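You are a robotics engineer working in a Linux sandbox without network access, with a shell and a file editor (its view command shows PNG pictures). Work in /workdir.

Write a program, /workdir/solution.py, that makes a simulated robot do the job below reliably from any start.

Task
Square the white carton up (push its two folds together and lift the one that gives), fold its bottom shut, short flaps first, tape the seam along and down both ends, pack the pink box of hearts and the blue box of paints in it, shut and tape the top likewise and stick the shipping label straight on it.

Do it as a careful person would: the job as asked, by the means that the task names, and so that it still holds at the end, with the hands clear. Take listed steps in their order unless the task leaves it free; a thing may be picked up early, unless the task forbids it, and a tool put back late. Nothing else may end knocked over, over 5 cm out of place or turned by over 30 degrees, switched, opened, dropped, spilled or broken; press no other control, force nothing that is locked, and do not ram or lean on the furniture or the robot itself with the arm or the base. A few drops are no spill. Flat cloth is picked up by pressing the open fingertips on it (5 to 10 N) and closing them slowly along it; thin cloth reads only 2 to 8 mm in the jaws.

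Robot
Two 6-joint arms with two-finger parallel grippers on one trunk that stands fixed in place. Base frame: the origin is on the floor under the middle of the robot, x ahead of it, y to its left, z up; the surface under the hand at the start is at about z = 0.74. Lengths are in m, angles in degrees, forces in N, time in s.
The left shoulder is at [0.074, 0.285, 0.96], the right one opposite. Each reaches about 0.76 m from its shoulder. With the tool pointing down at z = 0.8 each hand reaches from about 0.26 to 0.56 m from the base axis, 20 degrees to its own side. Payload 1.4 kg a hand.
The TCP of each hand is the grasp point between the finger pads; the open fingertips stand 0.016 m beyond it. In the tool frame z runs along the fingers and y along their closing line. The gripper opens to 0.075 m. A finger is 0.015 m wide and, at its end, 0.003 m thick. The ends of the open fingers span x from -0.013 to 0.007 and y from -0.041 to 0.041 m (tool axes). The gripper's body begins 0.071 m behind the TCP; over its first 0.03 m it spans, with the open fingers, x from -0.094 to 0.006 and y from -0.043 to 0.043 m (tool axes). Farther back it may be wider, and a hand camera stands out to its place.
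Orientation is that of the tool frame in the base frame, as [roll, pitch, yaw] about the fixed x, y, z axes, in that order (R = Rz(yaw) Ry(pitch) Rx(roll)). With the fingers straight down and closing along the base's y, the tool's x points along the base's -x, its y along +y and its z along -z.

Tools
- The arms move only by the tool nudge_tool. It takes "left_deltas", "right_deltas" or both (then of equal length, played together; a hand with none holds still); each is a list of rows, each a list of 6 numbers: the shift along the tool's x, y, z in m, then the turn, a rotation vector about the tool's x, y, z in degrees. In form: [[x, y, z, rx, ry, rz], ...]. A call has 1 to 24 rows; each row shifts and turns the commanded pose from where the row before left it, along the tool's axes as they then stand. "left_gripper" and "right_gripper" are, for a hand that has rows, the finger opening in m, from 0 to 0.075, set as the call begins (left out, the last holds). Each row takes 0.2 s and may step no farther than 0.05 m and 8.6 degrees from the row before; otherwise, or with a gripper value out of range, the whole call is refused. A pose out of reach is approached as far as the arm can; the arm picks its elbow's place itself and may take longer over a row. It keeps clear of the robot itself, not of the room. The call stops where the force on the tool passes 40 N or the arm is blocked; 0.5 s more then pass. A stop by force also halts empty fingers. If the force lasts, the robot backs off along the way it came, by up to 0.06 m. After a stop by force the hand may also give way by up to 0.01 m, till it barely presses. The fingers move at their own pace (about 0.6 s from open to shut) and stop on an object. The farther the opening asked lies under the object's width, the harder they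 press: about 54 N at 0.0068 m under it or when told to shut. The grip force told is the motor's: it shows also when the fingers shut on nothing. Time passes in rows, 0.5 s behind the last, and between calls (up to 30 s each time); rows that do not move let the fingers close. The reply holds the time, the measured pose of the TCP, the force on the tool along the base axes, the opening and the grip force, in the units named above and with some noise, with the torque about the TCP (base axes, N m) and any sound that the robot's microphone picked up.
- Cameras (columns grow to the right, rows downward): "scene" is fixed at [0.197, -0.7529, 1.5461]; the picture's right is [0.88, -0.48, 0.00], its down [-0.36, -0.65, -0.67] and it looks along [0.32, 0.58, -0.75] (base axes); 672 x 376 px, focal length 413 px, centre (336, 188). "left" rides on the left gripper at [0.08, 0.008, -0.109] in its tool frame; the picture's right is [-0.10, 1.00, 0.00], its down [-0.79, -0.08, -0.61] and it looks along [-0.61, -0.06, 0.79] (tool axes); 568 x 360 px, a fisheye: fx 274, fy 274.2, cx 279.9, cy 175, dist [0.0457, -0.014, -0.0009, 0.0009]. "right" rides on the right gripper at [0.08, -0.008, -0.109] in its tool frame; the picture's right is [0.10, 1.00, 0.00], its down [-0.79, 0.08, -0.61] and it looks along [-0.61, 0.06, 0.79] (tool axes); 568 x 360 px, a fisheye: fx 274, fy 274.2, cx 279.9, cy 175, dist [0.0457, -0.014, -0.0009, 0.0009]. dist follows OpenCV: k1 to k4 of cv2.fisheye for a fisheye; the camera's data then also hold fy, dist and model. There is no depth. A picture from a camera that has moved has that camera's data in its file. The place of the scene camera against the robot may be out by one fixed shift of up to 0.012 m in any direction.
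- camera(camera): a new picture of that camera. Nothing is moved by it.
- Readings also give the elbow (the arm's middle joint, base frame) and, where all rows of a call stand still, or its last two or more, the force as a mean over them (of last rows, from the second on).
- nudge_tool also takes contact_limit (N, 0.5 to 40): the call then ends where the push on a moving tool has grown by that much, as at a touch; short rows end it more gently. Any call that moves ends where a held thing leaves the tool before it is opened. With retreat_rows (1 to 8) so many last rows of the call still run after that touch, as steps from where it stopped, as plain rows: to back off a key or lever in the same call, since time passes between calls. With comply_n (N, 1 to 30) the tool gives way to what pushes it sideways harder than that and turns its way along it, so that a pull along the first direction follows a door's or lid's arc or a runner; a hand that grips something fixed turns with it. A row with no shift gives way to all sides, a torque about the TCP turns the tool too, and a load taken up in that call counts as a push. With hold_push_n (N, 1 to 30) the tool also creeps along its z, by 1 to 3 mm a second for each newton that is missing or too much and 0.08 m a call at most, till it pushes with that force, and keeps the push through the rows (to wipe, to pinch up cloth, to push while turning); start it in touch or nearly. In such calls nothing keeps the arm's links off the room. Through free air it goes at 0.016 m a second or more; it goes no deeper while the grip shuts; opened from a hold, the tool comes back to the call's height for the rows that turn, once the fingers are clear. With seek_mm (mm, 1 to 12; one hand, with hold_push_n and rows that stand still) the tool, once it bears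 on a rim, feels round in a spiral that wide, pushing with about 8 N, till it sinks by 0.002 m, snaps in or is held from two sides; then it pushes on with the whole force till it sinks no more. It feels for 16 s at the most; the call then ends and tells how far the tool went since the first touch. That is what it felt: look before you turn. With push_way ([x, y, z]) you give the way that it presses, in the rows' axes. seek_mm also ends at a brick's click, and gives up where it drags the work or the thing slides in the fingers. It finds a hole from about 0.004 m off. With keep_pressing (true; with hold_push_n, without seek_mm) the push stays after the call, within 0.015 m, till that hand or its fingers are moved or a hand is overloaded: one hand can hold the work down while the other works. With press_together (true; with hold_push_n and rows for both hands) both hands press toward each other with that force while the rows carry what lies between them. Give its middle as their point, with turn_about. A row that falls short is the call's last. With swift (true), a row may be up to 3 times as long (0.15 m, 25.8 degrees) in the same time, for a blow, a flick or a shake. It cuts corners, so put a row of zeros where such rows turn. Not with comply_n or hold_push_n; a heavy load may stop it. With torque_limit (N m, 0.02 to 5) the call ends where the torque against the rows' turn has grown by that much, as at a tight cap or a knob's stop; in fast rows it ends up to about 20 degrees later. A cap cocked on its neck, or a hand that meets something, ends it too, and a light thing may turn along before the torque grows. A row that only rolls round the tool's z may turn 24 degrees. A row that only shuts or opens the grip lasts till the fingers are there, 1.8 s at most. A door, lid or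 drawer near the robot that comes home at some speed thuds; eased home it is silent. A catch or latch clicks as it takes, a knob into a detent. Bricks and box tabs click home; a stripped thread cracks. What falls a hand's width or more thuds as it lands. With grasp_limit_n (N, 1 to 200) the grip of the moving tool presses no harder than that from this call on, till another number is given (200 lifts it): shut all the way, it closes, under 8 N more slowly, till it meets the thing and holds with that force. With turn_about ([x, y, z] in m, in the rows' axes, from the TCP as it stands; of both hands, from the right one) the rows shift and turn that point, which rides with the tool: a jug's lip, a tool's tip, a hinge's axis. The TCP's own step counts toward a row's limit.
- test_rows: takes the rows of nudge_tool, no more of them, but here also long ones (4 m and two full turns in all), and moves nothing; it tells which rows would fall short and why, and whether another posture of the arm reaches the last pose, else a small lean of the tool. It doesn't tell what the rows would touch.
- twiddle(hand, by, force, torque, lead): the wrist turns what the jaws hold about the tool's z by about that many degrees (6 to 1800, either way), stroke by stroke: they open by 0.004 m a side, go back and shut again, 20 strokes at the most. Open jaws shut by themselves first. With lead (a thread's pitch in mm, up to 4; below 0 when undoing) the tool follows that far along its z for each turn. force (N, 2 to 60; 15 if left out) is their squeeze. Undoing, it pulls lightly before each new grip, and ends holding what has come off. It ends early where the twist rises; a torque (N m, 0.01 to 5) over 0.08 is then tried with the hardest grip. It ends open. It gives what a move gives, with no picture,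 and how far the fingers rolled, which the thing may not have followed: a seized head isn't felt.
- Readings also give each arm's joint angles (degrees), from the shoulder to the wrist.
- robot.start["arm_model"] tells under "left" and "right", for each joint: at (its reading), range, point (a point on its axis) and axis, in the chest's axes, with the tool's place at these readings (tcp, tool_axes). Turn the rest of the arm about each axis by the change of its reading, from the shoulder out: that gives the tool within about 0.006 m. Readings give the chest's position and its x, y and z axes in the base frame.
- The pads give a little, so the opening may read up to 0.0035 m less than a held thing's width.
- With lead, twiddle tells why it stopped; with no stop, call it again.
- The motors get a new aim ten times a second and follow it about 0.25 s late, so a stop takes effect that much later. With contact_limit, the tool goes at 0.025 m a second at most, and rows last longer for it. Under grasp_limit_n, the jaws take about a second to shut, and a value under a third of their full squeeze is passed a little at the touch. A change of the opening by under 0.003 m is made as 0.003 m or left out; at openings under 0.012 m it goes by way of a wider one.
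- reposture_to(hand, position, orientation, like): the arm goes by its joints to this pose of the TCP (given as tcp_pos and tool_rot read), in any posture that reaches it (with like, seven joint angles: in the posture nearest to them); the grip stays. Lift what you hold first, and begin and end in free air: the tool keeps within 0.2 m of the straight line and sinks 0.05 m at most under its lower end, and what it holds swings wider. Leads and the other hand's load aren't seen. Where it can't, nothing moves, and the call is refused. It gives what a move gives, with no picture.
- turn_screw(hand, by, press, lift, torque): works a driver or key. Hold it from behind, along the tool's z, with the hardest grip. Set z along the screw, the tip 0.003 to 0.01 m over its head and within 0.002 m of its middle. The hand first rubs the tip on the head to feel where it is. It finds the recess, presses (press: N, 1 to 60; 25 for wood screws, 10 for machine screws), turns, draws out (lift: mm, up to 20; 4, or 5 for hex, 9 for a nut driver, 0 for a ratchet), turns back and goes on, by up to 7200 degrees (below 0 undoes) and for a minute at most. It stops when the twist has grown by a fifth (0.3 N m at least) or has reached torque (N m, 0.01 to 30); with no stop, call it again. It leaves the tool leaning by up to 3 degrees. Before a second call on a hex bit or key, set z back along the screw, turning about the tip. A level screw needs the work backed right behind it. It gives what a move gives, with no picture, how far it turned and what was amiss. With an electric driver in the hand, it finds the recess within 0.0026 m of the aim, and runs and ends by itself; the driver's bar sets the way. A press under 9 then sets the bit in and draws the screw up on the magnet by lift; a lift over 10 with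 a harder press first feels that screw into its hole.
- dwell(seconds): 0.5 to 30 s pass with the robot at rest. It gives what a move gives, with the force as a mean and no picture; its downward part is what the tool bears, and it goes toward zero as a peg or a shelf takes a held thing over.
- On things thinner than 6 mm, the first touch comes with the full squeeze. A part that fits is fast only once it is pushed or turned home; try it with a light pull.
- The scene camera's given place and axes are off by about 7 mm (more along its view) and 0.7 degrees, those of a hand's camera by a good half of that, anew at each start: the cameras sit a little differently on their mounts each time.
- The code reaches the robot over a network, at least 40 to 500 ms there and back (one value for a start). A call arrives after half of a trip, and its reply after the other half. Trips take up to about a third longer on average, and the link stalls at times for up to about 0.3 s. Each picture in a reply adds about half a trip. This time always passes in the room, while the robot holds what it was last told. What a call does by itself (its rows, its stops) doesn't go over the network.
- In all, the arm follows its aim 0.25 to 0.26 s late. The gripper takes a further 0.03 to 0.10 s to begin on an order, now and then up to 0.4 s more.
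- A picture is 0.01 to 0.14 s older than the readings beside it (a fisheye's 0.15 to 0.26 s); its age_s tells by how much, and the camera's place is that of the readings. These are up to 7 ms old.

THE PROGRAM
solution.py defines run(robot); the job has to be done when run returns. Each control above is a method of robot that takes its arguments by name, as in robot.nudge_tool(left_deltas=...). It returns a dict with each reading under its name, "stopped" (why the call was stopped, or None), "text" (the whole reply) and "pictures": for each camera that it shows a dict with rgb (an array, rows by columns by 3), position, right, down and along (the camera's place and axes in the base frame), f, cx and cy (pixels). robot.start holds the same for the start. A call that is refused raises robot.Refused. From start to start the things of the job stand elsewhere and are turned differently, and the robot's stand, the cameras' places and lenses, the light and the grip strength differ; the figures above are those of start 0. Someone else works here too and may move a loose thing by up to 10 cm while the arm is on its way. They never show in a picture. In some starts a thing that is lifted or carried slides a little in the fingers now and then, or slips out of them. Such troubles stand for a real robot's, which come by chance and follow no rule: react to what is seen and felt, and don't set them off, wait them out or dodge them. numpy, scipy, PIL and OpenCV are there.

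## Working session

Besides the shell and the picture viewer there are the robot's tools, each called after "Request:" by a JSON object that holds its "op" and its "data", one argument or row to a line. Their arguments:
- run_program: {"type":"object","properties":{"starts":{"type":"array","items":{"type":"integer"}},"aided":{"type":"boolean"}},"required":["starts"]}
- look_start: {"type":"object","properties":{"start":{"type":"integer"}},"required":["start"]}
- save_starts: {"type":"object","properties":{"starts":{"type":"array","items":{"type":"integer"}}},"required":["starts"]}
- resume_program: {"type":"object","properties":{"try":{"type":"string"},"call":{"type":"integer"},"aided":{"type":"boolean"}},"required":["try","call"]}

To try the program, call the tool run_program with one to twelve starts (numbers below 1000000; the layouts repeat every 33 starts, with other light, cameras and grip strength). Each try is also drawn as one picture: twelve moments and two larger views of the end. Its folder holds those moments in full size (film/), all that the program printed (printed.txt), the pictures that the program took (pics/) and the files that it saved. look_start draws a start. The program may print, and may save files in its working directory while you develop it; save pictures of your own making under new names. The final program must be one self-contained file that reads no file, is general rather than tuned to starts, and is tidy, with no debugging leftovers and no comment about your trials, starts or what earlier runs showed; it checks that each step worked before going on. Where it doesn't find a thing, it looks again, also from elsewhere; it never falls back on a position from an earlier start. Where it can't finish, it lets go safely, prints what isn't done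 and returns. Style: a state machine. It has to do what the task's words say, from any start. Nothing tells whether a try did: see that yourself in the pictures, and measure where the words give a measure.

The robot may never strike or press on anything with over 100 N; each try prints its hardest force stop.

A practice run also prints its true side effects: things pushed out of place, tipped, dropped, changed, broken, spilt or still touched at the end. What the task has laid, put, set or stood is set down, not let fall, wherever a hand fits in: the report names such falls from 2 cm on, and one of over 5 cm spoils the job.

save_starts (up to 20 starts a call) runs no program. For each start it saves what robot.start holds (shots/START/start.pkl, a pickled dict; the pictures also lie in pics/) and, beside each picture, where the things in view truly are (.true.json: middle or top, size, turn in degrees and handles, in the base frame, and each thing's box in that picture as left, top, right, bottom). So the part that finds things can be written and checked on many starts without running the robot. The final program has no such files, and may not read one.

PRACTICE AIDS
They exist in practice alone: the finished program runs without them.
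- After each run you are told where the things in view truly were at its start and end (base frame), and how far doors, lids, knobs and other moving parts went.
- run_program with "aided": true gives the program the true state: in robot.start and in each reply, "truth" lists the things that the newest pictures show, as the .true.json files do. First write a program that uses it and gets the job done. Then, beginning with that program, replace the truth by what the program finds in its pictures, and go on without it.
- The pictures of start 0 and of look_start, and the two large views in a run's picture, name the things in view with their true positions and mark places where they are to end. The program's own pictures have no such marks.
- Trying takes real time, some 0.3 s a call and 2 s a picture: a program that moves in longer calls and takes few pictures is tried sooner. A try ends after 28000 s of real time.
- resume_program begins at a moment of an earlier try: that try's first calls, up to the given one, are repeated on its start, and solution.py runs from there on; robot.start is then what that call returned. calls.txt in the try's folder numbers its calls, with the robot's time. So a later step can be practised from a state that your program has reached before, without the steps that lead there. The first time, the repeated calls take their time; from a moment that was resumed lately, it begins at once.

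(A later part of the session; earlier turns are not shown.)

```bash
cd /workdir; cat > kin.py <<'EOF'
import numpy as np
from scipy.spatial.transform import Rotation as Rot
def rv(v): return Rot.from_rotvec(v).as_matrix()
def logR(R): return Rot.from_matrix(R).as_rotvec()
def rpy(a): return Rot.from_euler('xyz',a,degrees=True).as_matrix()
def unit(v):
    v=np.asarray(v,float); return v/np.linalg.norm(v)
def Rx(d): return rv([np.radians(d),0,0])
def Ry(d): return rv([0,np.radians(d),0])
def Rz(d): return rv([0,0,np.radians(d)])
def frame(z,x=None,y=None):
    z=unit(z)
    if x is None: x=np.cross(y,z)
    x=unit(np.asarray(x,float)-z*np.dot(x,z))
    return np.column_stack([x,np.cross(z,x),z])
DOWN=np.diag([-1.,1,-1])
SIDE={'left':1,'right':-1}
LO=np.array([-148,-88,2,-88,2,-118.]);HI=np.array([173,118,175,88,178,118.])
R0=np.array([[0,0,1],[0,1,0],[-1,0,0.]])
def fk(h,q,full=False):
    s=SIDE[h]
    R=Rz(-s*q[0]); o=np.array([0.06,0.3*s,0.96]); P=[o];A=[np.array([0,0,-s*1.])]
    p=o+R@[0.02,0,0]; P.append(p);A.append(R[:,1])
    R=R@Ry(q[1]); p=p+R@[0,0,0.264]; P.append(p);A.append(R[:,1])
    R=R@Ry(q[2]-90); p=p+R@[0.245,0,0.06]; P.append(p);A.append(R[:,1])
    R=R@Ry(q[3]); p=p+R@[0.074,0,0]; P.append(p);A.append(s*R[:,2])
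    R=R@Rz(s*(q[4]-90)); P.append(p);A.append(-s*R[:,0])
    R=R@Rx(-s*q[5]); p=p+R@[0.1663,0,-0.044]
    if full: return p,R@R0,np.array(P),np.array(A)
    return p,R@R0
def ik(h,p,R):
    """joint angles and the margin (deg) to the nearest limit; margin<0: out of reach"""
    s=SIDE[h]
    w=np.asarray(p)-R@[0.044,0,0.1663]-[0.06,0.3*s,0.96]
    a=np.arctan2(w[1],w[0]); r=np.hypot(w[0],w[1])-0.02
    c,sn=np.cos(a),np.sin(a)
    M=np.array([[c,sn,0],[-sn,c,0],[0,0,1]])@R@R0.T
    yaw=np.arcsin(np.clip(M[1,0],-1,1)); pitch=np.arctan2(-M[2,0],M[0,0]); roll=np.arctan2(-M[1,2],M[1,1])
    if pitch<-np.pi/2: pitch+=2*np.pi
    x=r-0.074*np.cos(pitch); z=w[2]+0.074*np.sin(pitch)
    L1,L2=0.264,np.hypot(0.245,0.06); d=np.hypot(x,z)
    ce=(d*d-L1*L1-L2*L2)/(2*L1*L2)
    e=np.arccos(np.clip(ce,-1,1))
    q2=np.arctan2(x,z)-np.arctan2(L2*np.sin(e),L1+L2*np.cos(e))
    q3=e+np.arctan2(0.06,0.245)
    q=np.degrees([-s*a,q2,q3,pitch-q2-q3+np.pi/2,np.pi/2+s*yaw,-s*roll])
    m=min((q-LO).min(),(HI-q).min(),(L1+L2-d)*500)
    return q,m
EOF
python3 -c "
import pickle,numpy as np
from kin import *
np.set_printoptions(precision=4,suppress=True)
for st in (0,1,5):
  d=pickle.load(open(f'shots/{st}/start.pkl','rb'))
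  for h in ('left','right'):
    q=np.array(d['arm_model'][h]['at'])[[0,1,3,4,5,6]]
    p,R=fk(h,q);print(p-d[h+'_tcp_pos'],np.degrees(logR(R.T@rpy(d[h+'_tool_rot']))),ik(h,p,R)[0]-q)
q=np.array([20,30,60,-40,50,70.])
for h in SIDE: print(ik(h,*fk(h,q)))
"
cat > lib.py <<'EOF'
import numpy as np, cv2, pickle, json, os
from kin import *
np.set_printoptions(precision=4,suppress=True,linewidth=200)
class Bot:
    def __init__(s,robot):
        s.r=robot; s.last=robot.start; s.n=0
        s.cmd={h:s.pose(h) for h in SIDE}
    def pose(s,h): return np.array(s.last[h+'_tcp_pos']),rpy(s.last[h+'_tool_rot'])
    def force(s,h): return np.array(s.last[h+'_contact_force'])
    def q(s,h): return np.array(s.last[h+'_joint angles'])[[0,1,3,4,5,6]]
    def rows(s,h,way,n):
        p,R=s.cmd[h];out=[]
        for (p1,R1),k in zip(way,n):
            p0,Ra=p,R;w=logR(Ra.T@R1)
            for i in range(1,k+1):
                pn=p0+(np.asarray(p1)-p0)*i/k;Rn=Ra@rv(w*i/k)
                out.append((list(R.T@(pn-p))+list(np.degrees(logR(R.T@Rn))),pn,Rn));p,R=pn,Rn
        return out
    def go(s,left=None,right=None,step=0.04,turn=8,grip=None,still=0,verbose=True,**kw):
        W={h:(w if isinstance(w,list) else [w]) for h,w in (('left',left),('right',right)) if w is not None}
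        m=len(next(iter(W.values())));n=[1]*m
        for h,way in W.items():
            p,R=s.cmd[h]
            for i,(p1,R1) in enumerate(way):
                n[i]=max(n[i],int(np.ceil(np.linalg.norm(p1-p)/step)),int(np.ceil(np.degrees(np.linalg.norm(logR(R.T@R1)))/turn)));p,R=np.asarray(p1),R1
        RW={h:s.rows(h,way,n) for h,way in W.items()}
        for h in RW:
            RW[h]+= [([0]*6,)+RW[h][-1][1:]]*still
            mm=min(ik(h,r[1],r[2])[1] for r in RW[h])
            if mm<0: print('!! reach',h,mm,ik(h,*RW[h][-1][1:])[0])
        N=sum(n)+still
        for a in range(0,N,24):
            args={h+'_deltas':[[float(x) for x in r[0]] for r in RW[h][a:a+24]] for h in RW}
            if grip:
                for h,g in grip.items(): args[h+'_gripper']=g
            s.last=s.r.nudge_tool(**args,**kw)
            for h in RW: s.cmd[h]=RW[h][a:a+24][-1][1:]
            if s.last['stopped']:
                for h in RW: s.cmd[h]=s.pose(h)
                break
        if verbose:
            for h in RW:
                p,R=s.pose(h)
                print(f"t={s.last['time_s']} {h} p={p} err={(p-s.cmd[h][0])*1000} {np.degrees(logR(R@s.cmd[h][1].T)).round(1)} F={s.force(h)} gap={s.last[h+'_finger_gap']} {s.last[h+'_gripper_force']} stop={s.last['stopped']}")
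        return s.last['stopped']
    def snap(s,cam,name=None):
        r=s.r.camera(camera=cam);s.n+=1
        pic=r['pictures'][cam]
        pickle.dump({k:v for k,v in r.items()},open(f'{name or s.n}_{cam}.pkl','wb'))
        return pic
EOF
cat > solution.py <<'EOF'
import os,sys
def run(robot):
    print(os.getcwd(), os.listdir('.'), sys.path, os.path.exists('/workdir/lib.py'))
    print([a for a in dir(robot) if not a.startswith('_')])
    r=robot.nudge_tool(right_deltas=[[0,0,-0.03,0,0,0]]*2)
    print(r['text']); print(r.keys(), r['pictures'].keys())
    r=robot.camera(camera='right')
    print(r['text']); print(r.keys(), r['pictures'].keys())
    r=robot.dwell(seconds=1)
    print(r['text']); print(r.keys(), r['pictures'].keys())
    print(r.get('truth'))
    r=robot.test_rows(right_deltas=[[0.0,0.5,0,0,0,0]])
    print(r['text'])
    import lib
EOF
```

```text
[0.0001 0.0002 0.0002] [-0.0405  0.0416  0.0427] [ 0. -0.  0. -0.  0.  0.]
[-0.0001  0.0001  0.0001] [ 0.0031 -0.005   0.03  ] [ 0. -0.  0.  0.  0.  0.]
[-0.     -0.0001  0.    ] [-0.0088  0.008  -0.0197] [0. 0. 0. 0. 0. 0.]
[ 0.0001 -0.0001 -0.    ] [0.016  0.0245 0.0517] [ 0. -0.  0.  0.  0. -0.]
[0.0001 0.     0.0001] [0.043  0.0496 0.0409] [-0. -0.  0.  0.  0. -0.]
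[0.0001 0.0002 0.0001] [ 0.0389 -0.0281 -0.0187] [-0.  0. -0.  0.  0. -0.]
(array([ 20.,  30.,  60., -40.,  50.,  70.]), np.float64(20.719116513281094))
(array([ 20.,  30.,  60., -40.,  50.,  70.]), np.float64(20.719116513281094))
```

Request:
{"op": "run_program", "data": {
  "starts": [0],
  "aided": true
}}

```text
start 0: the program crashed; ended at 3 s after 4 calls; force stops 0; side effects: none; picture: runs/003_start0/film.png
truly, at the start (base frame, m): white carton middle [0.342, -0.257, 0.742], turned -59.0 degrees; pink box of hearts middle [0.338, 0.001, 0.76], turned -50.0 degrees; white carton inside top [0.303, -0.28, 0.813], turned -59.0 degrees; blue box of paints middle [0.336, 0.182, 0.757], turned -81.0 degrees; shipping label middle [0.553, 0.025, 0.815], turned -111.0 degrees; white carton front bottom flap middle [0.268, -0.302, 0.742], turned to 0.0 degrees (shut 90.0, open 0.0); white carton left bottom flap middle [0.255, -0.274, 0.748], turned to 0.0 degrees (shut 90.0, open 0.0); white carton left wall middle [0.326, -0.231, 0.748], turned to 2.0 degrees (shut 90.0, open 0.0); white carton back bottom flap middle [0.34, -0.421, 0.751], turned to 0.0 degrees (shut 90.0, open 0.0); white carton back wall middle [0.414, -0.377, 0.751], turned to 178.0 degrees (shut 90.0, open 0.0); white carton left top flap middle [0.397, -0.189, 0.748], turned to 0.0 degrees (shut 90.0, open 0.0); white carton front top flap middle [0.416, -0.213, 0.742], turned to 0.0 degrees (shut 90.0, open 0.0); white carton back top flap middle [0.488, -0.332, 0.751], turned to 0.0 degrees (shut 90.0, open 0.0); red tape gun middle [0.397, -0.605, 0.769], turned 9.0 degrees; label feeder middle [0.583, 0.013, 0.777], turned -111.0 degrees; carton leaflet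 middle [0.742, -0.31, 0.873], turned -87.0 degrees
truly, at the end (base frame, m): white carton middle [0.342, -0.257, 0.742], turned -59.0 degrees; pink box of hearts middle [0.338, 0.001, 0.76], turned -50.0 degrees; white carton inside top [0.303, -0.28, 0.813], turned -59.0 degrees; blue box of paints middle [0.336, 0.182, 0.757], turned -81.0 degrees; shipping label middle [0.553, 0.025, 0.815], turned -111.0 degrees; white carton left bottom flap middle [0.255, -0.274, 0.748], turned to 0.0 degrees (shut 90.0, open 0.0); white carton front bottom flap middle [0.268, -0.302, 0.742], turned to 0.0 degrees (shut 90.0, open 0.0); white carton left wall middle [0.326, -0.231, 0.748], turned to 2.0 degrees (shut 90.0, open 0.0); white carton back bottom flap middle [0.34, -0.421, 0.751], turned to 0.0 degrees (shut 90.0, open 0.0); white carton back wall middle [0.414, -0.377, 0.751], turned to 178.0 degrees (shut 90.0, open 0.0); white carton left top flap middle [0.397, -0.189, 0.748], turned to 0.0 degrees (shut 90.0, open 0.0); white carton front top flap middle [0.416, -0.213, 0.742], turned to 0.0 degrees (shut 90.0, open 0.0); white carton back top flap middle [0.488, -0.332, 0.751], turned to 0.0 degrees (shut 90.0, open 0.0); label feeder middle [0.583, 0.013, 0.777], turned -111.0 degrees; red tape gun middle [0.397, -0.605, 0.769], turned 9.0 degrees
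truly, parts that move: white carton front bottom flap turns from 90 (shut) to 0 (open) degrees: 0 at the start, 0 to 0 on the way, 0 at the end; white carton left bottom flap turns from 90 (shut) to 0 (open) degrees: 0 at the start, 0 to 0 on the way, 0 at the end; white carton left wall turns from 90 (shut) to 0 (open) degrees: 2 at the start, 2 to 2 on the way, 2 at the end; white carton back bottom flap turns from 90 (shut) to 0 (open) degrees: 0 at the start, 0 to 0 on the way, 0 at the end; white carton back wall turns from 90 (shut) to 0 (open) degrees: 178 at the start, 178 to 178 on the way, 178 at the end; white carton left top flap turns from 90 (shut) to 0 (open) degrees: 0 at the start, 0 to 0 on the way, 0 at the end; white carton front top flap turns from 90 (shut) to 0 (open) degrees: 0 at the start, 0 to 0 on the way, 0 at the end; white carton back top flap turns from 90 (shut) to 0 (open) degrees: 0 at the start, 0 to 0 on the way, 0 at the end
.244, -0.307, 0.749]], 'moves': 'turns', 'axis': [0.52, -0.86, 0.03], 'pivot': [0.286, -0.255, 0.748], 'now': 0.0, 'shut_open': [90.0, 0.0]}, {'name': 'white carton front bottom flap', 'centre': [0.268, -0.302, 0.742], 'handles': [[0.228, -0.288, 0.742]], 'moves': 'turns', 'axis': [-0.52, 0.86, 0.0], 'pivot': [0.298, -0.283, 0.742], 'now': 0.0, 'shut_open': [90.0, 0.0]}, {'name': 'white carton left wall', 'centre': [0.326, -0.231, 0.748], 'moves': 'turns', 'axis': [-0.86, -0.52, 0.0], 'pivot': [0.362, -0.291, 0.749], 'now': 2.0, 'shut_open': [90.0, 0.0]}, {'name': 'white carton back bottom flap', 'centre': [0.34, -0.421, 0.751], 'handles': [[0.333, -0.463, 0.751]], 'moves': 'turns', 'axis': [0.52, -0.86, 0.0], 'pivot': [0.37, -0.403, 0.751], 'now': 0.0, 'shut_open': [90.0, 0.0]}, {'name': 'white carton back wall',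 'centre': [0.414, -0.377, 0.751], 'moves': 'turns', 'axis': [-0.86, -0.52, 0.0], 'pivot': [0.465, -0.463, 0.749], 'now': 178.0, 'shut_open': [90.0, 0.0]}, {'name': 'white carton left top flap', 'centre': [0.397, -0.189, 0.748], 'handles': [[0.42, -0.175, 0.748]], 'moves': 'turns', 'axis': [-0.52, 0.86, -0.03], 'pivot': [0.366, -0.207, 0.748], 'now': 0.0, 'shut_open': [90.0, 0.0]}, {'name': 'white carton front top flap', 'centre': [0.416, -0.213, 0.742], 'handles': [[0.439, -0.199, 0.742]], 'moves': 'turns', 'axis': [0.52, -0.86, 0.0], 'pivot': [0.385, -0.231, 0.742], 'now': 0.0, 'shut_open': [90.0, 0.0]}, {'name': 'white carton back top flap', 'centre': [0.488, -0.332, 0.751], 'handles': [[0.511, -0.318, 0.751]], 'moves': 'turns', 'axis': [-0.52, 0.86, 0.0], 'pivot': [0.457, -0.351, 0.751], 'now': 0.0, 'shut_open': [90.0, 0.0]}, {'name': 'label feeder', 'centre': [0.583, 0.013, 0.777], 'size': [0.12, 0.118, 0.075], 'yaw': -111.0, 'tilt': 0, 'foot_top_z': [0.74, 0.815]}, {'name': 'red tape gun', 'centre': [0.397, -0.605, 0.769], 'size': [0.307, 0.125, 0.058], 'yaw': 9.0, 'tilt': 0, 'foot_top_z': [0.74, 0.798], 'handles': [[0.308, -0.636, 0.769]]}]
right hand would fall short: row 1 (row 1: the arm would meet the other arm; short by 0.281 m and 0.0 degrees; no clear posture reaches the last pose from here)
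Traceback (most recent call last):
  File "solution.py", line 14, in run
    import lib
ModuleNotFoundError: No module named 'lib'
```

```bash
cd /workdir; ls -R runs; cat runs/003_start0/printed.txt | cut -c1-600; cat runs/003_start0/calls.txt
```

```text
runs:
003_start0

runs/003_start0:
calls.txt
film
film.png
pics
printed.txt
solution.py

runs/003_start0/film:
00_0s.png
01_0s.png
02_0s.png
03_0s.png
04_0s.png
05_0s.png
06_3s.png
07_3s.png
08_3s.png
09_3s.png
10_3s.png
11_3s.png

runs/003_start0/pics:
000_left.json
000_left.png
000_right.json
000_right.png
000_scene.json
000_scene.png
002_right.json
002_right.png
['Refused', 'start']
time_s: 1.0
left_tcp_pos: [0.272, 0.0269, 0.9814]
left_tool_rot: [180.0, 0.8, 179.4]
left_contact_force: [-0.2, 0.8, -0.2]
left_ft_torque: [0.02, -0.01, -0.02]
left_finger_gap: 0.075
left_gripper_force: 0.1
left_joint angles: [47.1, 22.4, 0.0, 77.2, 79.9, 90.5, 46.5]
left_elbow: [0.142, 0.212, 1.2041]
right_tcp_pos: [0.3231, -0.3164, 1.0058]
right_tool_rot: [179.9, 1.6, -179.0]
right_contact_force: [-0.7, 0.2, 0.0]
right_ft_torque: [0.01, -0.06, 0.0]
right_finger_gap: 0.075
right_gripper_force: 0.1
right_joint angles: [-3.1, 6.5, 0.0, 91.6, 80.3, 89.8, -4.1]
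right_elbow: [0.11, -0.303, 1.2221]
right joints allow a turn about the tool's z of: [130.0, -120.0]
chest position: [0.0001, 0.0001, 0.9601]
chest axes: [[1.0, 0.0, 0.0], [0.0, 1.0, 0.0], [0.0, 0.0, 1.0]]
dict_keys(['stopped', 'text', 'time_s', 'left_tcp_pos', 'left_tool_rot', 'left_contact_force', 'left_ft_torque', 'left_finger_gap', 'left_gripper_force', 'left_joint angles', 'left_elbow', 'right_tcp_pos', 'right_tool_rot', 'right_contact_force', 'right_ft_torque', 'right_finger_gap', 'right_gripper_force', 'right_joint angles', 'right_elbow', "right joints allow a turn about the tool's z of", 'chest position', 'chest axes', 'truth', 'pictures']) dict_keys([])
taken
dict_keys(['stopped', 'text', 'taken', 'truth', 'pictures']) dict_keys(['right'])
time_s: 2.7
left_tcp_pos: [0.272, 0.0269, 0.9814]
left_tool_rot: [180.0, 0.8, 179.4]
left_contact_force: [0.6, 0.6, -0.3]
left_mean force: [0.01, 0.3, -0.08]
left_ft_torque: [0.01, -0.01, 0.04]
left_finger_gap: 0.075
left_gripper_force: 0.1
left_joint angles: [47.1, 22.4, 0.0, 77.2, 79.9, 90.5, 46.5]
left_elbow: [0.142, 0.212, 1.2041]
right_tcp_pos: [0.3151, -0.3161, 1.008]
right_tool_rot: [179.7, -0.3, -179.0]
right_contact_force: [-1.3, 0.7, -1.7]
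right_mean force: [-1.36, 0.42, -1.74]
right_ft_torque: [0.0, 0.0, 0.01]
right_finger_gap: 0.075
right_gripper_force: 0.0
right_joint angles: [-3.1, 6.5, 0.0, 91.4, 82.4, 89.8, -4.1]
right_elbow: [0.11, -0.303, 1.2221]
chest position: [0.0001, 0.0001, 0.9601]
chest axes: [[1.0, 0.0, 0.0], [0.0, 1.0, 0.0], [0.0, 0.0, 1.0]]
dict_keys(['stopped', 'text', 'time_s', 'left_tcp_pos', 'left_tool_rot', 'left_contact_force', 'left_mean force', 'left_ft_torque', 'left_finger_gap', 'left_gripper_force', 'left_joint angles', 'left_elbow', 'right_tcp_pos', 'right_tool_rot', 'right_contact_force', 'right_mean force', 'right_ft_torque', 'right_finger_gap', 'right_gripper_force', 'right_joint angles', 'right_elbow', 'chest position', 'chest axes', 'truth', 'pictures']) dict_keys([])
[{'name': 'white carton', 'centre': [0.342, -0.257, 0.742], 'size': [0.2, 0.101, 0.004], 'yaw': -59.0, 'tilt': 0, 'foot_top_z': [0.74, 0.743]}, {'name': 'pink box of hearts', 'centre': [0.338, 0.001, 0.76], 'size': [0.055, 0.115, 0.04], 'yaw': -50.0, 'tilt': 0, 'foot_top_z': [0.74, 0.78]}, {'name': 'white carton inside', 'top': [0.303, -0.28, 0.813], 'size': [0.188, 0.128], 'yaw': -59.0}, {'name': 'blue box of paints', 'centre': [0.336, 0.182, 0.757], 'size': [0.048, 0.12, 0.035], 'yaw': -81.0, 'tilt': 0, 'foot_top_z': [0.74, 0.775]}, {'name': 'shipping label', 'centre': [0.553, 0.025, 0.815],
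right hand would fall short: row 1 (row 1: the arm would meet the other arm; short by 0.281 m and 0.0 degrees; no clear posture reaches the last pose from here)
Traceback (most recent call last):
  File "solution.py", line 14, in run
    import lib
ModuleNotFoundError: No module named 'lib'
1 1.0 s nudge_tool
2 1.1 s camera
3 2.7 s dwell
4 2.8 s test_rows
```

```bash
cd /workdir; cat > solution.py <<'EOF'
import sys; sys.path.insert(0,'/workdir')
from lib import *
def run(robot):
    b=Bot(robot)
    P=lambda *a: np.array(a)
    b.go(right=(P(0.48,-0.31,0.98),Ry(-50)@DOWN),still=3); b.snap('right'); b.snap('scene')
    b.go(right=(P(0.55,-0.22,0.98),Ry(-55)@DOWN),still=3); b.snap('right')
    b.go(right=(P(0.55,-0.40,0.98),Ry(-55)@DOWN),still=3); b.snap('right')
    b.go(right=(P(0.55,-0.31,0.88),Ry(-45)@DOWN),still=3); b.snap('right')
    b.go(right=(P(0.40,-0.31,0.98),Ry(-10)@DOWN),still=3)
    b.go(right=(P(0.42,-0.60,0.93),Ry(0)@DOWN),still=3); b.snap('right')
    b.go(right=(P(0.46,-0.57,0.86),Ry(0)@DOWN),still=3); b.snap('right')
    b.go(right=(P(0.52,-0.57,0.85),Ry(-10)@DOWN),still=3); b.snap('right')
    b.go(right=(P(0.44,-0.56,0.84),Rz(-70)@Ry(-30)@DOWN),still=3); b.snap('right')
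    b.go(right=(P(0.40,-0.56,0.90),Rz(-30)@Ry(0)@DOWN),still=3)
    b.go(right=(P(0.44,-0.62,0.86),Rz(70)@Ry(-20)@DOWN),still=3); b.snap('right')
    b.go(left=(P(0.52,0.04,0.88),Rz(-25)@Ry(-10)@DOWN),still=3); b.snap('left')
    b.go(left=(P(0.48,0.06,0.84),Rz(-25)@Ry(-50)@DOWN),still=3); b.snap('left')
    b.snap('scene')
EOF
```

```text
(no output)
```

Request:
{"op": "run_program", "data": {
  "starts": [0]
}}

```text
start 0: the program ran to its end; ended at 32 s after 26 calls; force stops 0; side effects: none; picture: runs/004_start0/film.png
truly, at the start (base frame, m): white carton middle [0.342, -0.257, 0.742], turned -59.0 degrees; pink box of hearts middle [0.338, 0.001, 0.76], turned -50.0 degrees; white carton inside top [0.303, -0.28, 0.813], turned -59.0 degrees; blue box of paints middle [0.336, 0.182, 0.757], turned -81.0 degrees; shipping label middle [0.553, 0.025, 0.815], turned -111.0 degrees; white carton front bottom flap middle [0.268, -0.302, 0.742], turned to 0.0 degrees (shut 90.0, open 0.0); white carton left bottom flap middle [0.255, -0.274, 0.748], turned to 0.0 degrees (shut 90.0, open 0.0); white carton left wall middle [0.326, -0.231, 0.748], turned to 2.0 degrees (shut 90.0, open 0.0); white carton back bottom flap middle [0.34, -0.421, 0.751], turned to 0.0 degrees (shut 90.0, open 0.0); white carton back wall middle [0.414, -0.377, 0.751], turned to 178.0 degrees (shut 90.0, open 0.0); white carton left top flap middle [0.397, -0.189, 0.748], turned to 0.0 degrees (shut 90.0, open 0.0); white carton front top flap middle [0.416, -0.213, 0.742], turned to 0.0 degrees (shut 90.0, open 0.0); white carton back top flap middle [0.488, -0.332, 0.751], turned to 0.0 degrees (shut 90.0, open 0.0); red tape gun middle [0.397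, -0.605, 0.769], turned 9.0 degrees; label feeder middle [0.583, 0.013, 0.777], turned -111.0 degrees; carton leaflet middle [0.742, -0.31, 0.873], turned -87.0 degrees
truly, at the end (base frame, m): white carton middle [0.342, -0.257, 0.742], turned -59.0 degrees; pink box of hearts middle [0.338, 0.001, 0.76], turned -50.0 degrees; blue box of paints middle [0.336, 0.182, 0.757], turned -81.0 degrees; shipping label middle [0.553, 0.025, 0.815], turned -111.0 degrees; red tape gun middle [0.397, -0.605, 0.769], turned 9.0 degrees; label feeder middle [0.583, 0.013, 0.777], turned -111.0 degrees; white carton right bottom flap middle [0.359, -0.445, 0.744], turned to -0.0 degrees (shut 90.0, open 0.0); white carton right wall middle [0.429, -0.403, 0.744], turned to 2.0 degrees (shut 90.0, open 0.0); white carton back bottom flap middle [0.34, -0.421, 0.751], turned to 0.0 degrees (shut 90.0, open 0.0); white carton back wall middle [0.414, -0.377, 0.751], turned to 178.0 degrees (shut 90.0, open 0.0); white carton right top flap middle [0.5, -0.36, 0.744], turned to -0.0 degrees (shut 90.0, open 0.0); white carton left top flap middle [0.397, -0.189, 0.748], turned to 0.0 degrees (shut 90.0, open 0.0); white carton back top flap middle [0.488, -0.332, 0.751], turned to 0.0 degrees (shut 90.0, open 0.0); white carton front top flap middle [0.416, -0.213, 0.742], turned to 0.0 degrees (shut 90.0, open 0.0); white carton left wall middle [0.326, -0.231, 0.748], turned to 2.0 degrees (shut 90.0, open 0.0); white carton front bottom flap middle [0.268, -0.302, 0.742], turned to 0.0 degrees (shut 90.0, open 0.0)
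truly, parts that move: white carton front bottom flap turns from 90 (shut) to 0 (open) degrees: 0 at the start, 0 to 0 on the way, 0 at the end; white carton left bottom flap turns from 90 (shut) to 0 (open) degrees: 0 at the start, 0 to 0 on the way, 0 at the end; white carton left wall turns from 90 (shut) to 0 (open) degrees: 2 at the start, 2 to 2 on the way, 2 at the end; white carton back bottom flap turns from 90 (shut) to 0 (open) degrees: 0 at the start, 0 to 0 on the way, 0 at the end; white carton back wall turns from 90 (shut) to 0 (open) degrees: 178 at the start, 178 to 178 on the way, 178 at the end; white carton left top flap turns from 90 (shut) to 0 (open) degrees: 0 at the start, 0 to 0 on the way, 0 at the end; white carton front top flap turns from 90 (shut) to 0 (open) degrees: 0 at the start, 0 to 0 on the way, 0 at the end; white carton back top flap turns from 90 (shut) to 0 (open) degrees: 0 at the start, 0 to 0 on the way, 0 at the end
t=2.6 right p=[ 0.48   -0.3134  0.979 ] err=[ 0.  -3.4 -1. ] [-0.7  1.1 -0. ] F=[ 2.6 -0.8  1.5] gap=0.075 0.1 stop=None
t=4.6 right p=[ 0.5411 -0.2234  0.9771] err=[-8.9 -3.4 -2.9] [-0.4  1.4  0.7] F=[-3.5 -0.3 -0.4] gap=0.075 0.1 stop=None
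t=7.0 right p=[ 0.5462 -0.4001  0.9807] err=[-3.8 -0.1  0.7] [ 0.1 -0.  -0.7] F=[-3.3  0.7 -1.1] gap=0.075 0.0 stop=None
t=9.1 right p=[ 0.5505 -0.3105  0.8878] err=[ 0.5 -0.5  7.8] [-0.3 -0.3  0.7] F=[-1.5  0.2  1.3] gap=0.075 0.0 stop=None
t=11.4 right p=[ 0.4001 -0.3096  0.9718] err=[ 0.1  0.4 -8.2] [0.2 1.3 0.2] F=[ 0.3 -0.5 -2.3] gap=0.075 0.0 stop=None
!! reach right -11.758774413757664 [-36.5966  66.4804  13.7608  99.7588  90.     -36.5966]
t=13.6 right p=[ 0.419  -0.5654  0.9389] err=[-1.  34.6  8.9] [-0.6 -2.7 -0.8] F=[-3.8  2.9 -1.7] gap=0.075 0.0 stop=None
!! reach right -9.194633647311818 [-31.3041  74.3154  13.7608  91.9238  90.     -31.3041]
t=15.5 right p=[ 0.458  -0.5342  0.8795] err=[-2.  35.8 19.5] [-0.3 -2.5  0.5] F=[-0.7  0.3  0.6] gap=0.075 0.0 stop=None
!! reach right -7.874507730488423 [-29.6431  75.3486  13.7608  82.1779  85.073  -29.2676]
t=17.2 right p=[ 0.5136 -0.5348  0.8687] err=[-6.4 35.2 18.7] [-0.6 -1.2  0.4] F=[-4.6  2.1 -0.2] gap=0.075 0.1 stop=None
t=20.6 right p=[ 0.4365 -0.5224  0.8372] err=[-3.5 37.6 -2.8] [ 0.9 -0.1  0.5] F=[ 3.6 -2.  -0.1] gap=0.075 0.1 stop=None
t=23.3 right p=[ 0.3964 -0.5212  0.9102] err=[-3.6 38.8 10.2] [-1.1 -1.9 -0.3] F=[-3.8  3.4 -1.3] gap=0.075 0.0 stop=None
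!! reach right -5.78321135708434 [ -41.7647   67.3962   26.5067   93.7832   71.4798 -113.0197]
t=27.1 right p=[ 0.4385 -0.5845  0.8738] err=[-1.5 35.5 13.8] [-1.2 -1.8 -0.1] F=[-1.4  2.4 -0.1] gap=0.075 0.2 stop=None
!! reach left -9.781039955979121 [29.3568 72.1434 13.7608 84.1241 90.7558  4.2909]
t=29.2 left p=[0.4909 0.035  0.9008] err=[-29.1  -5.   20.8] [-1.5 -0.9  4.1] F=[-2.6  1.6  0.7] gap=0.075 0.1 stop=None
t=31.6 left p=[0.4458 0.0576 0.8465] err=[-34.2  -2.4   6.5] [0.4 2.6 3.2] F=[ 3.4 -1.  -1.4] gap=0.075 0.1 stop=None
```

```bash
cd /workdir; cat > mont.py <<'EOF'
import sys,cv2,numpy as np,glob,os
def mont(files,out,cols=2,scale=1.0,rot=False,crop=None):
    ims=[]
    for f in files:
        im=cv2.imread(f)
        if crop: im=im[crop[1]:crop[3],crop[0]:crop[2]]
        if rot and 'scene' not in f: im=im[::-1,::-1].copy()
        im=cv2.resize(im,None,fx=scale,fy=scale,interpolation=cv2.INTER_CUBIC if scale>1 else cv2.INTER_AREA)
        cv2.putText(im,os.path.basename(f)[:-4],(4,14),0,0.5,(0,255,255),1)
        ims.append(im)
    H=max(i.shape[0] for i in ims);W=max(i.shape[1] for i in ims)
    ims=[cv2.copyMakeBorder(i,0,H-i.shape[0],0,W-i.shape[1],0) for i in ims]
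    while len(ims)%cols: ims.append(np.zeros_like(ims[0]))
    cv2.imwrite(out,np.vstack([np.hstack(ims[i:i+cols]) for i in range(0,len(ims),cols)]))
if __name__=='__main__':
    import argparse
    a=argparse.ArgumentParser();a.add_argument('f',nargs='+');a.add_argument('-c',type=int,default=2);a.add_argument('-s',type=float,default=1);a.add_argument('-r',action='store_true');a.add_argument('-o',default='/workdir/v/m.png');a.add_argument('-k',default=None)
    a=a.parse_args();mont(a.f,a.o,a.c,a.s,a.r,[int(x) for x in a.k.split(',')] if a.k else None)
EOF
ls runs/004_start0/pics/*.png; cd runs/004_start0/pics; python3 /workdir/mont.py 002_right.png 005_right.png 007_right.png 009_right.png -r -s 1.6 -o /workdir/v/a.png;  python3 /workdir/mont.py 012_right.png 014_right.png 016_right.png 018_right.png 021_right.png 023_left.png 025_left.png -r -s 1.2 -c 3 -o /workdir/v/b.png
```

```text
runs/004_start0/pics/000_left.png
runs/004_start0/pics/000_right.png
runs/004_start0/pics/000_scene.png
runs/004_start0/pics/002_right.png
runs/004_start0/pics/003_scene.png
runs/004_start0/pics/005_right.png
runs/004_start0/pics/007_right.png
runs/004_start0/pics/010_right.png
runs/004_start0/pics/013_right.png
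runs/004_start0/pics/016_right.png
runs/004_start0/pics/018_right.png
runs/004_start0/pics/021_right.png
runs/004_start0/pics/025_right.png
runs/004_start0/pics/027_left.png
runs/004_start0/pics/029_left.png
runs/004_start0/pics/030_scene.png[ WARN:0@0.041] global loadsave.cpp:275 findDecoder imread_('009_right.png'): can't open/read file: check file path/integrity
Traceback (most recent call last):
  File "/workdir/mont.py", line 18, in <module>
    a=a.parse_args();mont(a.f,a.o,a.c,a.s,a.r,[int(x) for x in a.k.split(',')] if a.k else None)
                     ~~~~^^^^^^^^^^^^^^^^^^^^^^^^^^^^^^^^^^^^^^^^^^^^^^^^^^^^^^^^^^^^^^^^^^^^^^^
  File "/workdir/mont.py", line 7, in mont
    if rot and 'scene' not in f: im=im[::-1,::-1].copy()
                                    ~~^^^^^^^^^^^
TypeError: 'NoneType' object is not subscriptable
[ WARN:0@0.011] global loadsave.cpp:275 findDecoder imread_('012_right.png'): can't open/read file: check file path/integrity
Traceback (most recent call last):
  File "/workdir/mont.py", line 18, in <module>
    a=a.parse_args();mont(a.f,a.o,a.c,a.s,a.r,[int(x) for x in a.k.split(',')] if a.k else None)
                     ~~~~^^^^^^^^^^^^^^^^^^^^^^^^^^^^^^^^^^^^^^^^^^^^^^^^^^^^^^^^^^^^^^^^^^^^^^^
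  File "/workdir/mont.py", line 7, in mont
    if rot and 'scene' not in f: im=im[::-1,::-1].copy()
                                    ~~^^^^^^^^^^^
TypeError: 'NoneType' object is not subscriptable
```

View /workdir/v/a.png

```text
The path /workdir/v/a.png does not exist. Please provide a valid path.
```

View /workdir/v/b.png

```text
The path /workdir/v/b.png does not exist. Please provide a valid path.
```

```bash
cd /workdir/runs/004_start0/pics; python3 /workdir/mont.py 002_right.png 005_right.png 007_right.png 010_right.png -r -s 1.5 -o /workdir/v/a.png;  python3 /workdir/mont.py 013_right.png 016_right.png 021_right.png 025_right.png 027_left.png 029_left.png -r -s 1.2 -c 3 -o /workdir/v/b.png
```

```text
(no output)
```

View /workdir/v/a.png

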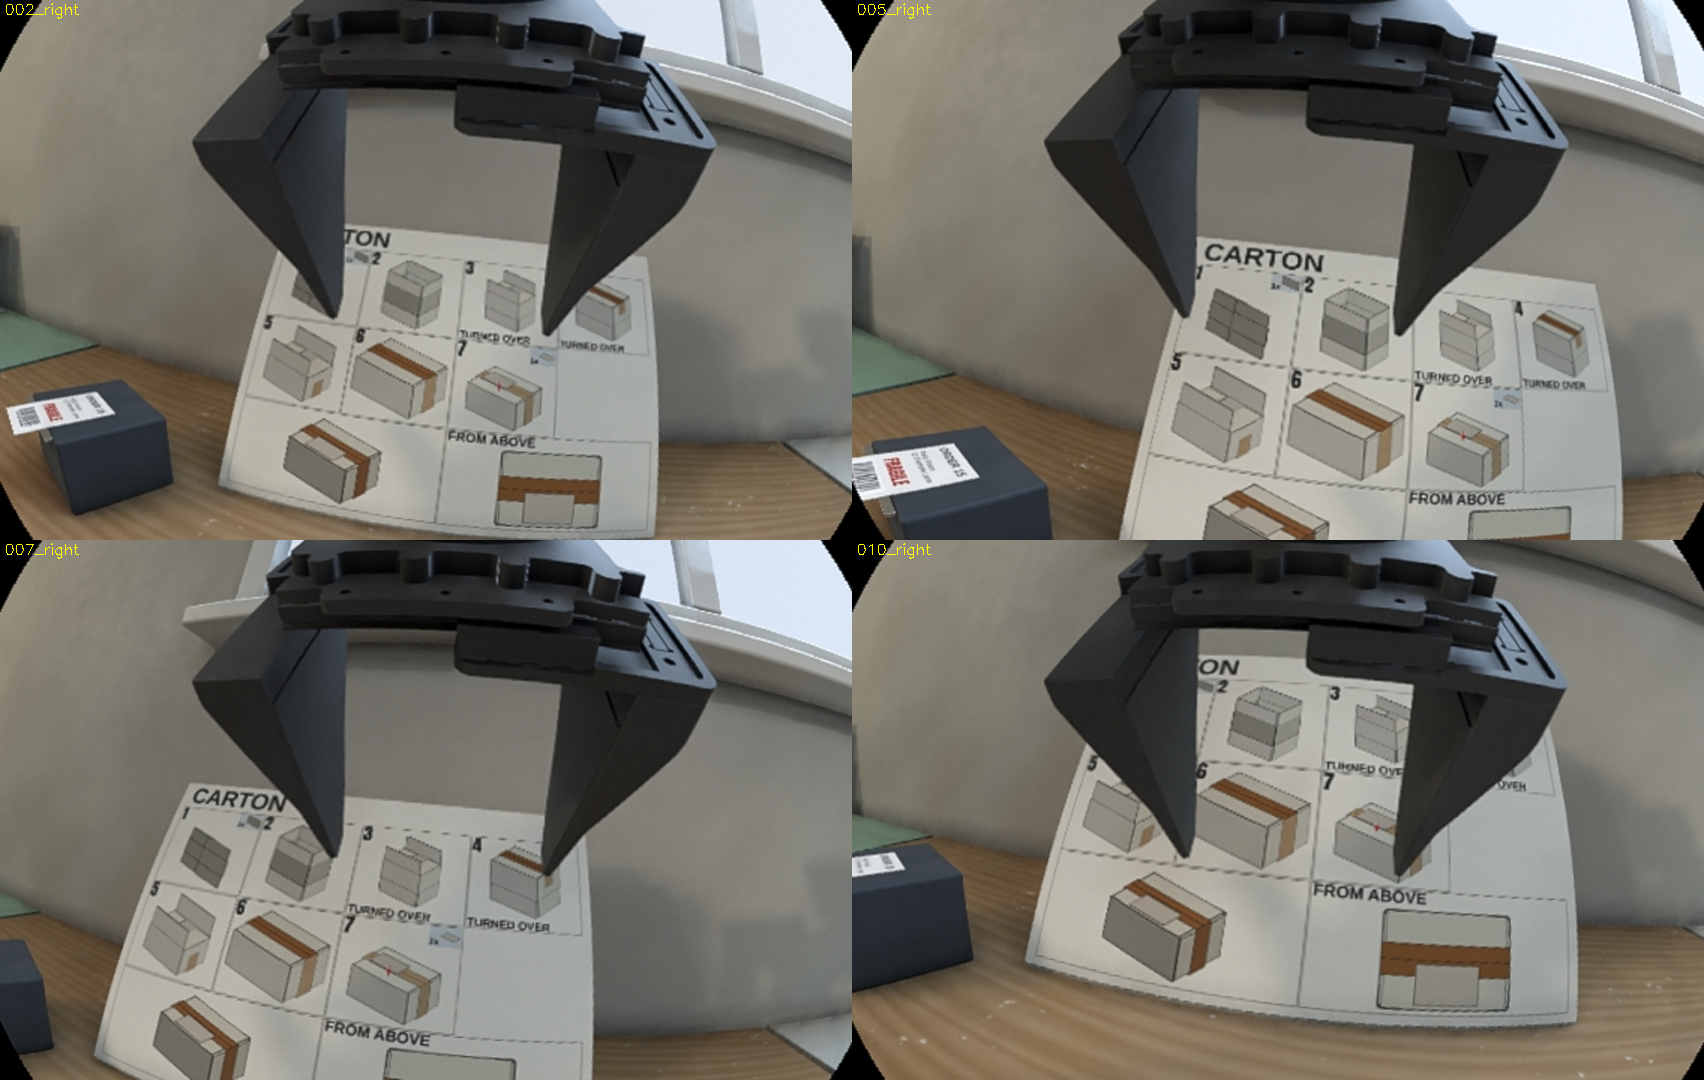

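View /workdir/v/b.png

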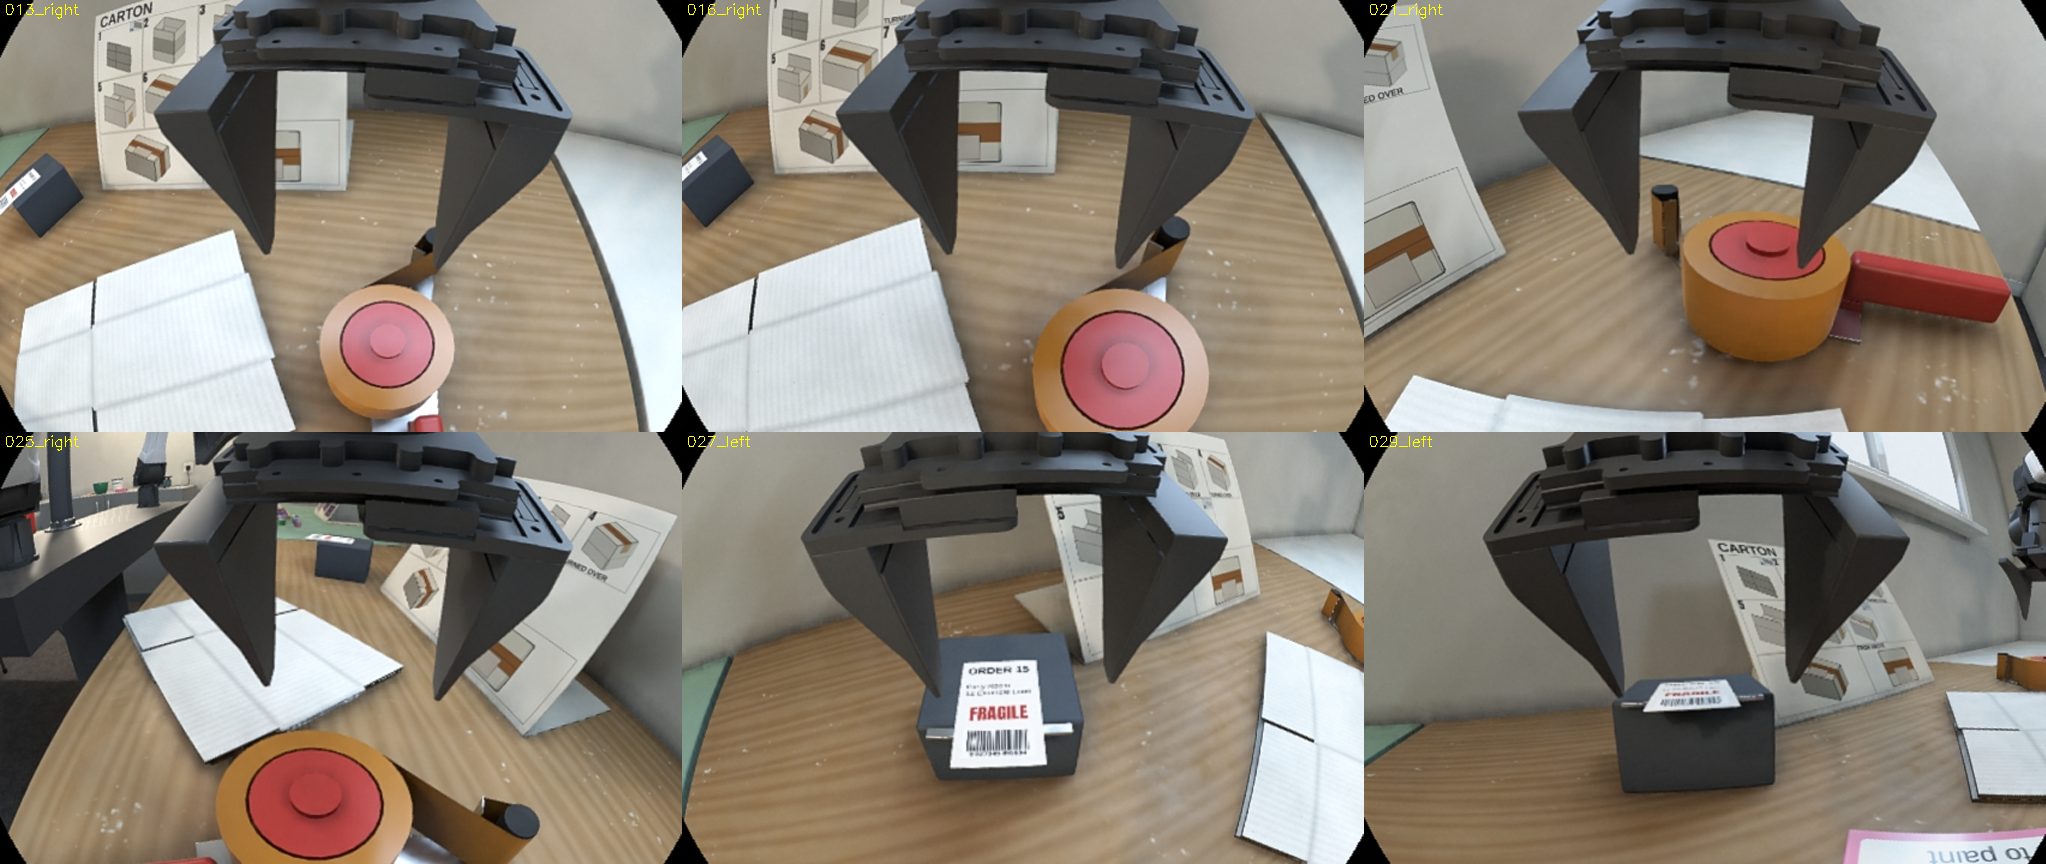

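```bash
cd /workdir; cat > solution.py <<'EOF'
import sys; sys.path.insert(0,'/workdir')
from lib import *
def run(robot):
    b=Bot(robot)
    P=lambda *a: np.array(a)
    def g(p,R):
        q,m=ik('right',p,R)
        if m<1: print('skip',p,q);return
        b.go(right=(p,R),still=3,verbose=False); b.snap('right')
    g(P(0.42,-0.43,0.93),DOWN)
    g(P(0.50,-0.43,0.86),DOWN)
    g(P(0.57,-0.43,0.83),Ry(-10)@DOWN)
    g(P(0.60,-0.43,0.81),Ry(-15)@DOWN)
    b.go(right=(P(0.55,-0.40,0.87),Ry(-15)@DOWN))
    g(P(0.55,-0.39,0.82),Rz(-80)@Ry(-25)@DOWN)
    g(P(0.56,-0.38,0.80),Rz(-100)@Ry(-25)@DOWN)
    b.go(right=(P(0.52,-0.43,0.88),Ry(-15)@DOWN))
    g(P(0.54,-0.47,0.82),Rz(80)@Ry(-15)@DOWN)
    g(P(0.44,-0.48,0.83),Rz(80)@Ry(-15)@DOWN)
    g(P(0.34,-0.48,0.83),Rz(80)@Ry(-15)@DOWN)
    g(P(0.34,-0.45,0.88),DOWN)
    b.snap('scene')
EOF
```

```text
(no output)
```

Request:
{"op": "run_program", "data": {
  "starts": [1]
}}

```text
start 1: the program ran to its end; ended at 28 s after 19 calls; force stops 0; side effects: none; picture: runs/005_start1/film.png
truly, at the start (base frame, m): pink box of hearts middle [0.292, 0.052, 0.76], turned -13.0 degrees; white carton inside top [0.448, -0.078, 0.813], turned -121.0 degrees; blue box of paints middle [0.457, 0.101, 0.757], turned 120.0 degrees; shipping label middle [0.62, 0.117, 0.815], turned -95.0 degrees; white carton back bottom flap middle [0.34, -0.177, 0.751], turned to 0.0 degrees (shut 90.0, open 0.0); white carton right bottom flap middle [0.328, -0.205, 0.744], turned to -0.0 degrees (shut 90.0, open 0.0); white carton back wall middle [0.414, -0.221, 0.751], turned to 178.0 degrees (shut 90.0, open 0.0); white carton right wall middle [0.399, -0.247, 0.744], turned to 2.0 degrees (shut 90.0, open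 0.0); white carton front bottom flap middle [0.412, -0.057, 0.742], turned to 0.0 degrees (shut 90.0, open 0.0); white carton back top flap middle [0.488, -0.265, 0.751], turned to 0.0 degrees (shut 90.0, open 0.0); white carton left bottom flap middle [0.431, -0.033, 0.748], turned to 0.0 degrees (shut 90.0, open 0.0); white carton left wall middle [0.501, -0.075, 0.748], turned to 2.0 degrees (shut 90.0, open 0.0); white carton front top flap middle [0.56, -0.145, 0.742], turned to 0.0 degrees (shut 90.0, open 0.0); white carton left top flap middle [0.572, -0.117, 0.748], turned to 0.0 degrees (shut 90.0, open 0.0); red tape gun middle [0.396, -0.439, 0.769], turned 9.0 degrees; label feeder middle [0.653, 0.114, 0.777], turned -95.0 degrees
truly, at the end (base frame, m): pink box of hearts middle [0.292, 0.052, 0.76], turned -13.0 degrees; white carton inside top [0.448, -0.078, 0.813], turned -121.0 degrees; blue box of paints middle [0.457, 0.101, 0.757], turned 120.0 degrees; shipping label middle [0.62, 0.117, 0.815], turned -95.0 degrees; red tape gun middle [0.386, -0.437, 0.769], turned 7.0 degrees; white carton right wall middle [0.399, -0.247, 0.744], turned to 2.0 degrees (shut 90.0, open 0.0); white carton back top flap middle [0.488, -0.265, 0.751], turned to 0.0 degrees (shut 90.0, open 0.0); white carton back wall middle [0.414, -0.221, 0.751], turned to 178.0 degrees (shut 90.0, open 0.0); white carton left bottom flap middle [0.431, -0.033, 0.748], turned to 0.0 degrees (shut 90.0, open 0.0); white carton right bottom flap middle [0.328, -0.205, 0.744], turned to -0.0 degrees (shut 90.0, open 0.0); white carton front bottom flap middle [0.412, -0.057, 0.742], turned to 0.0 degrees (shut 90.0, open 0.0); white carton back bottom flap middle [0.34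, -0.177, 0.751], turned to 0.0 degrees (shut 90.0, open 0.0); white carton left wall middle [0.501, -0.075, 0.748], turned to 2.0 degrees (shut 90.0, open 0.0); label feeder middle [0.653, 0.114, 0.777], turned -95.0 degrees; white carton front top flap middle [0.56, -0.145, 0.742], turned to 0.0 degrees (shut 90.0, open 0.0); white carton left top flap middle [0.572, -0.117, 0.748], turned to 0.0 degrees (shut 90.0, open 0.0)
truly, parts that move: white carton back bottom flap turns from 90 (shut) to 0 (open) degrees: 0 at the start, 0 to 0 on the way, 0 at the end; white carton right bottom flap turns from 90 (shut) to 0 (open) degrees: -0 at the start, -0 to -0 on the way, -0 at the end; white carton back wall turns from 90 (shut) to 0 (open) degrees: 178 at the start, 178 to 178 on the way, 178 at the end; white carton right wall turns from 90 (shut) to 0 (open) degrees: 2 at the start, 2 to 2 on the way, 2 at the end; white carton front bottom flap turns from 90 (shut) to 0 (open) degrees: 0 at the start, 0 to 0 on the way, 0 at the end; white carton back top flap turns from 90 (shut) to 0 (open) degrees: 0 at the start, 0 to 0 on the way, 0 at the end; white carton left bottom flap turns from 90 (shut) to 0 (open) degrees: 0 at the start, 0 to 0 on the way, 0 at the end; white carton left wall turns from 90 (shut) to 0 (open) degrees: 2 at the start, 2 to 2 on the way, 2 at the end
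skip [ 0.57 -0.43  0.83] [-13.9217  77.3101  13.7608  79.2172  87.6055 -13.7182]
skip [ 0.6  -0.43  0.81] [-13.5489  79.72    13.7608  71.9186  86.5237 -13.1035]
t=6.2 right p=[ 0.5371 -0.4029  0.8601] err=[-12.9  -2.9  -9.9] [-0.2  4.1  0.9] F=[ 6.1 -0.5  0.6] gap=0.0749 0.0 stop=None
t=15.5 right p=[ 0.5185 -0.4281  0.8614] err=[ -1.5   1.9 -18.6] [-0.4  1.6 -2.7] F=[-0.1  0.8 -1.5] gap=0.0749 0.1 stop=None
```

```bash
cd /workdir/runs/005_start1/pics; python3 /workdir/mont.py $(ls 0*_right.png | tail -n +2) -r -s 1.2 -c 3 -o /workdir/v/b.png
```

```text
(no output)
```

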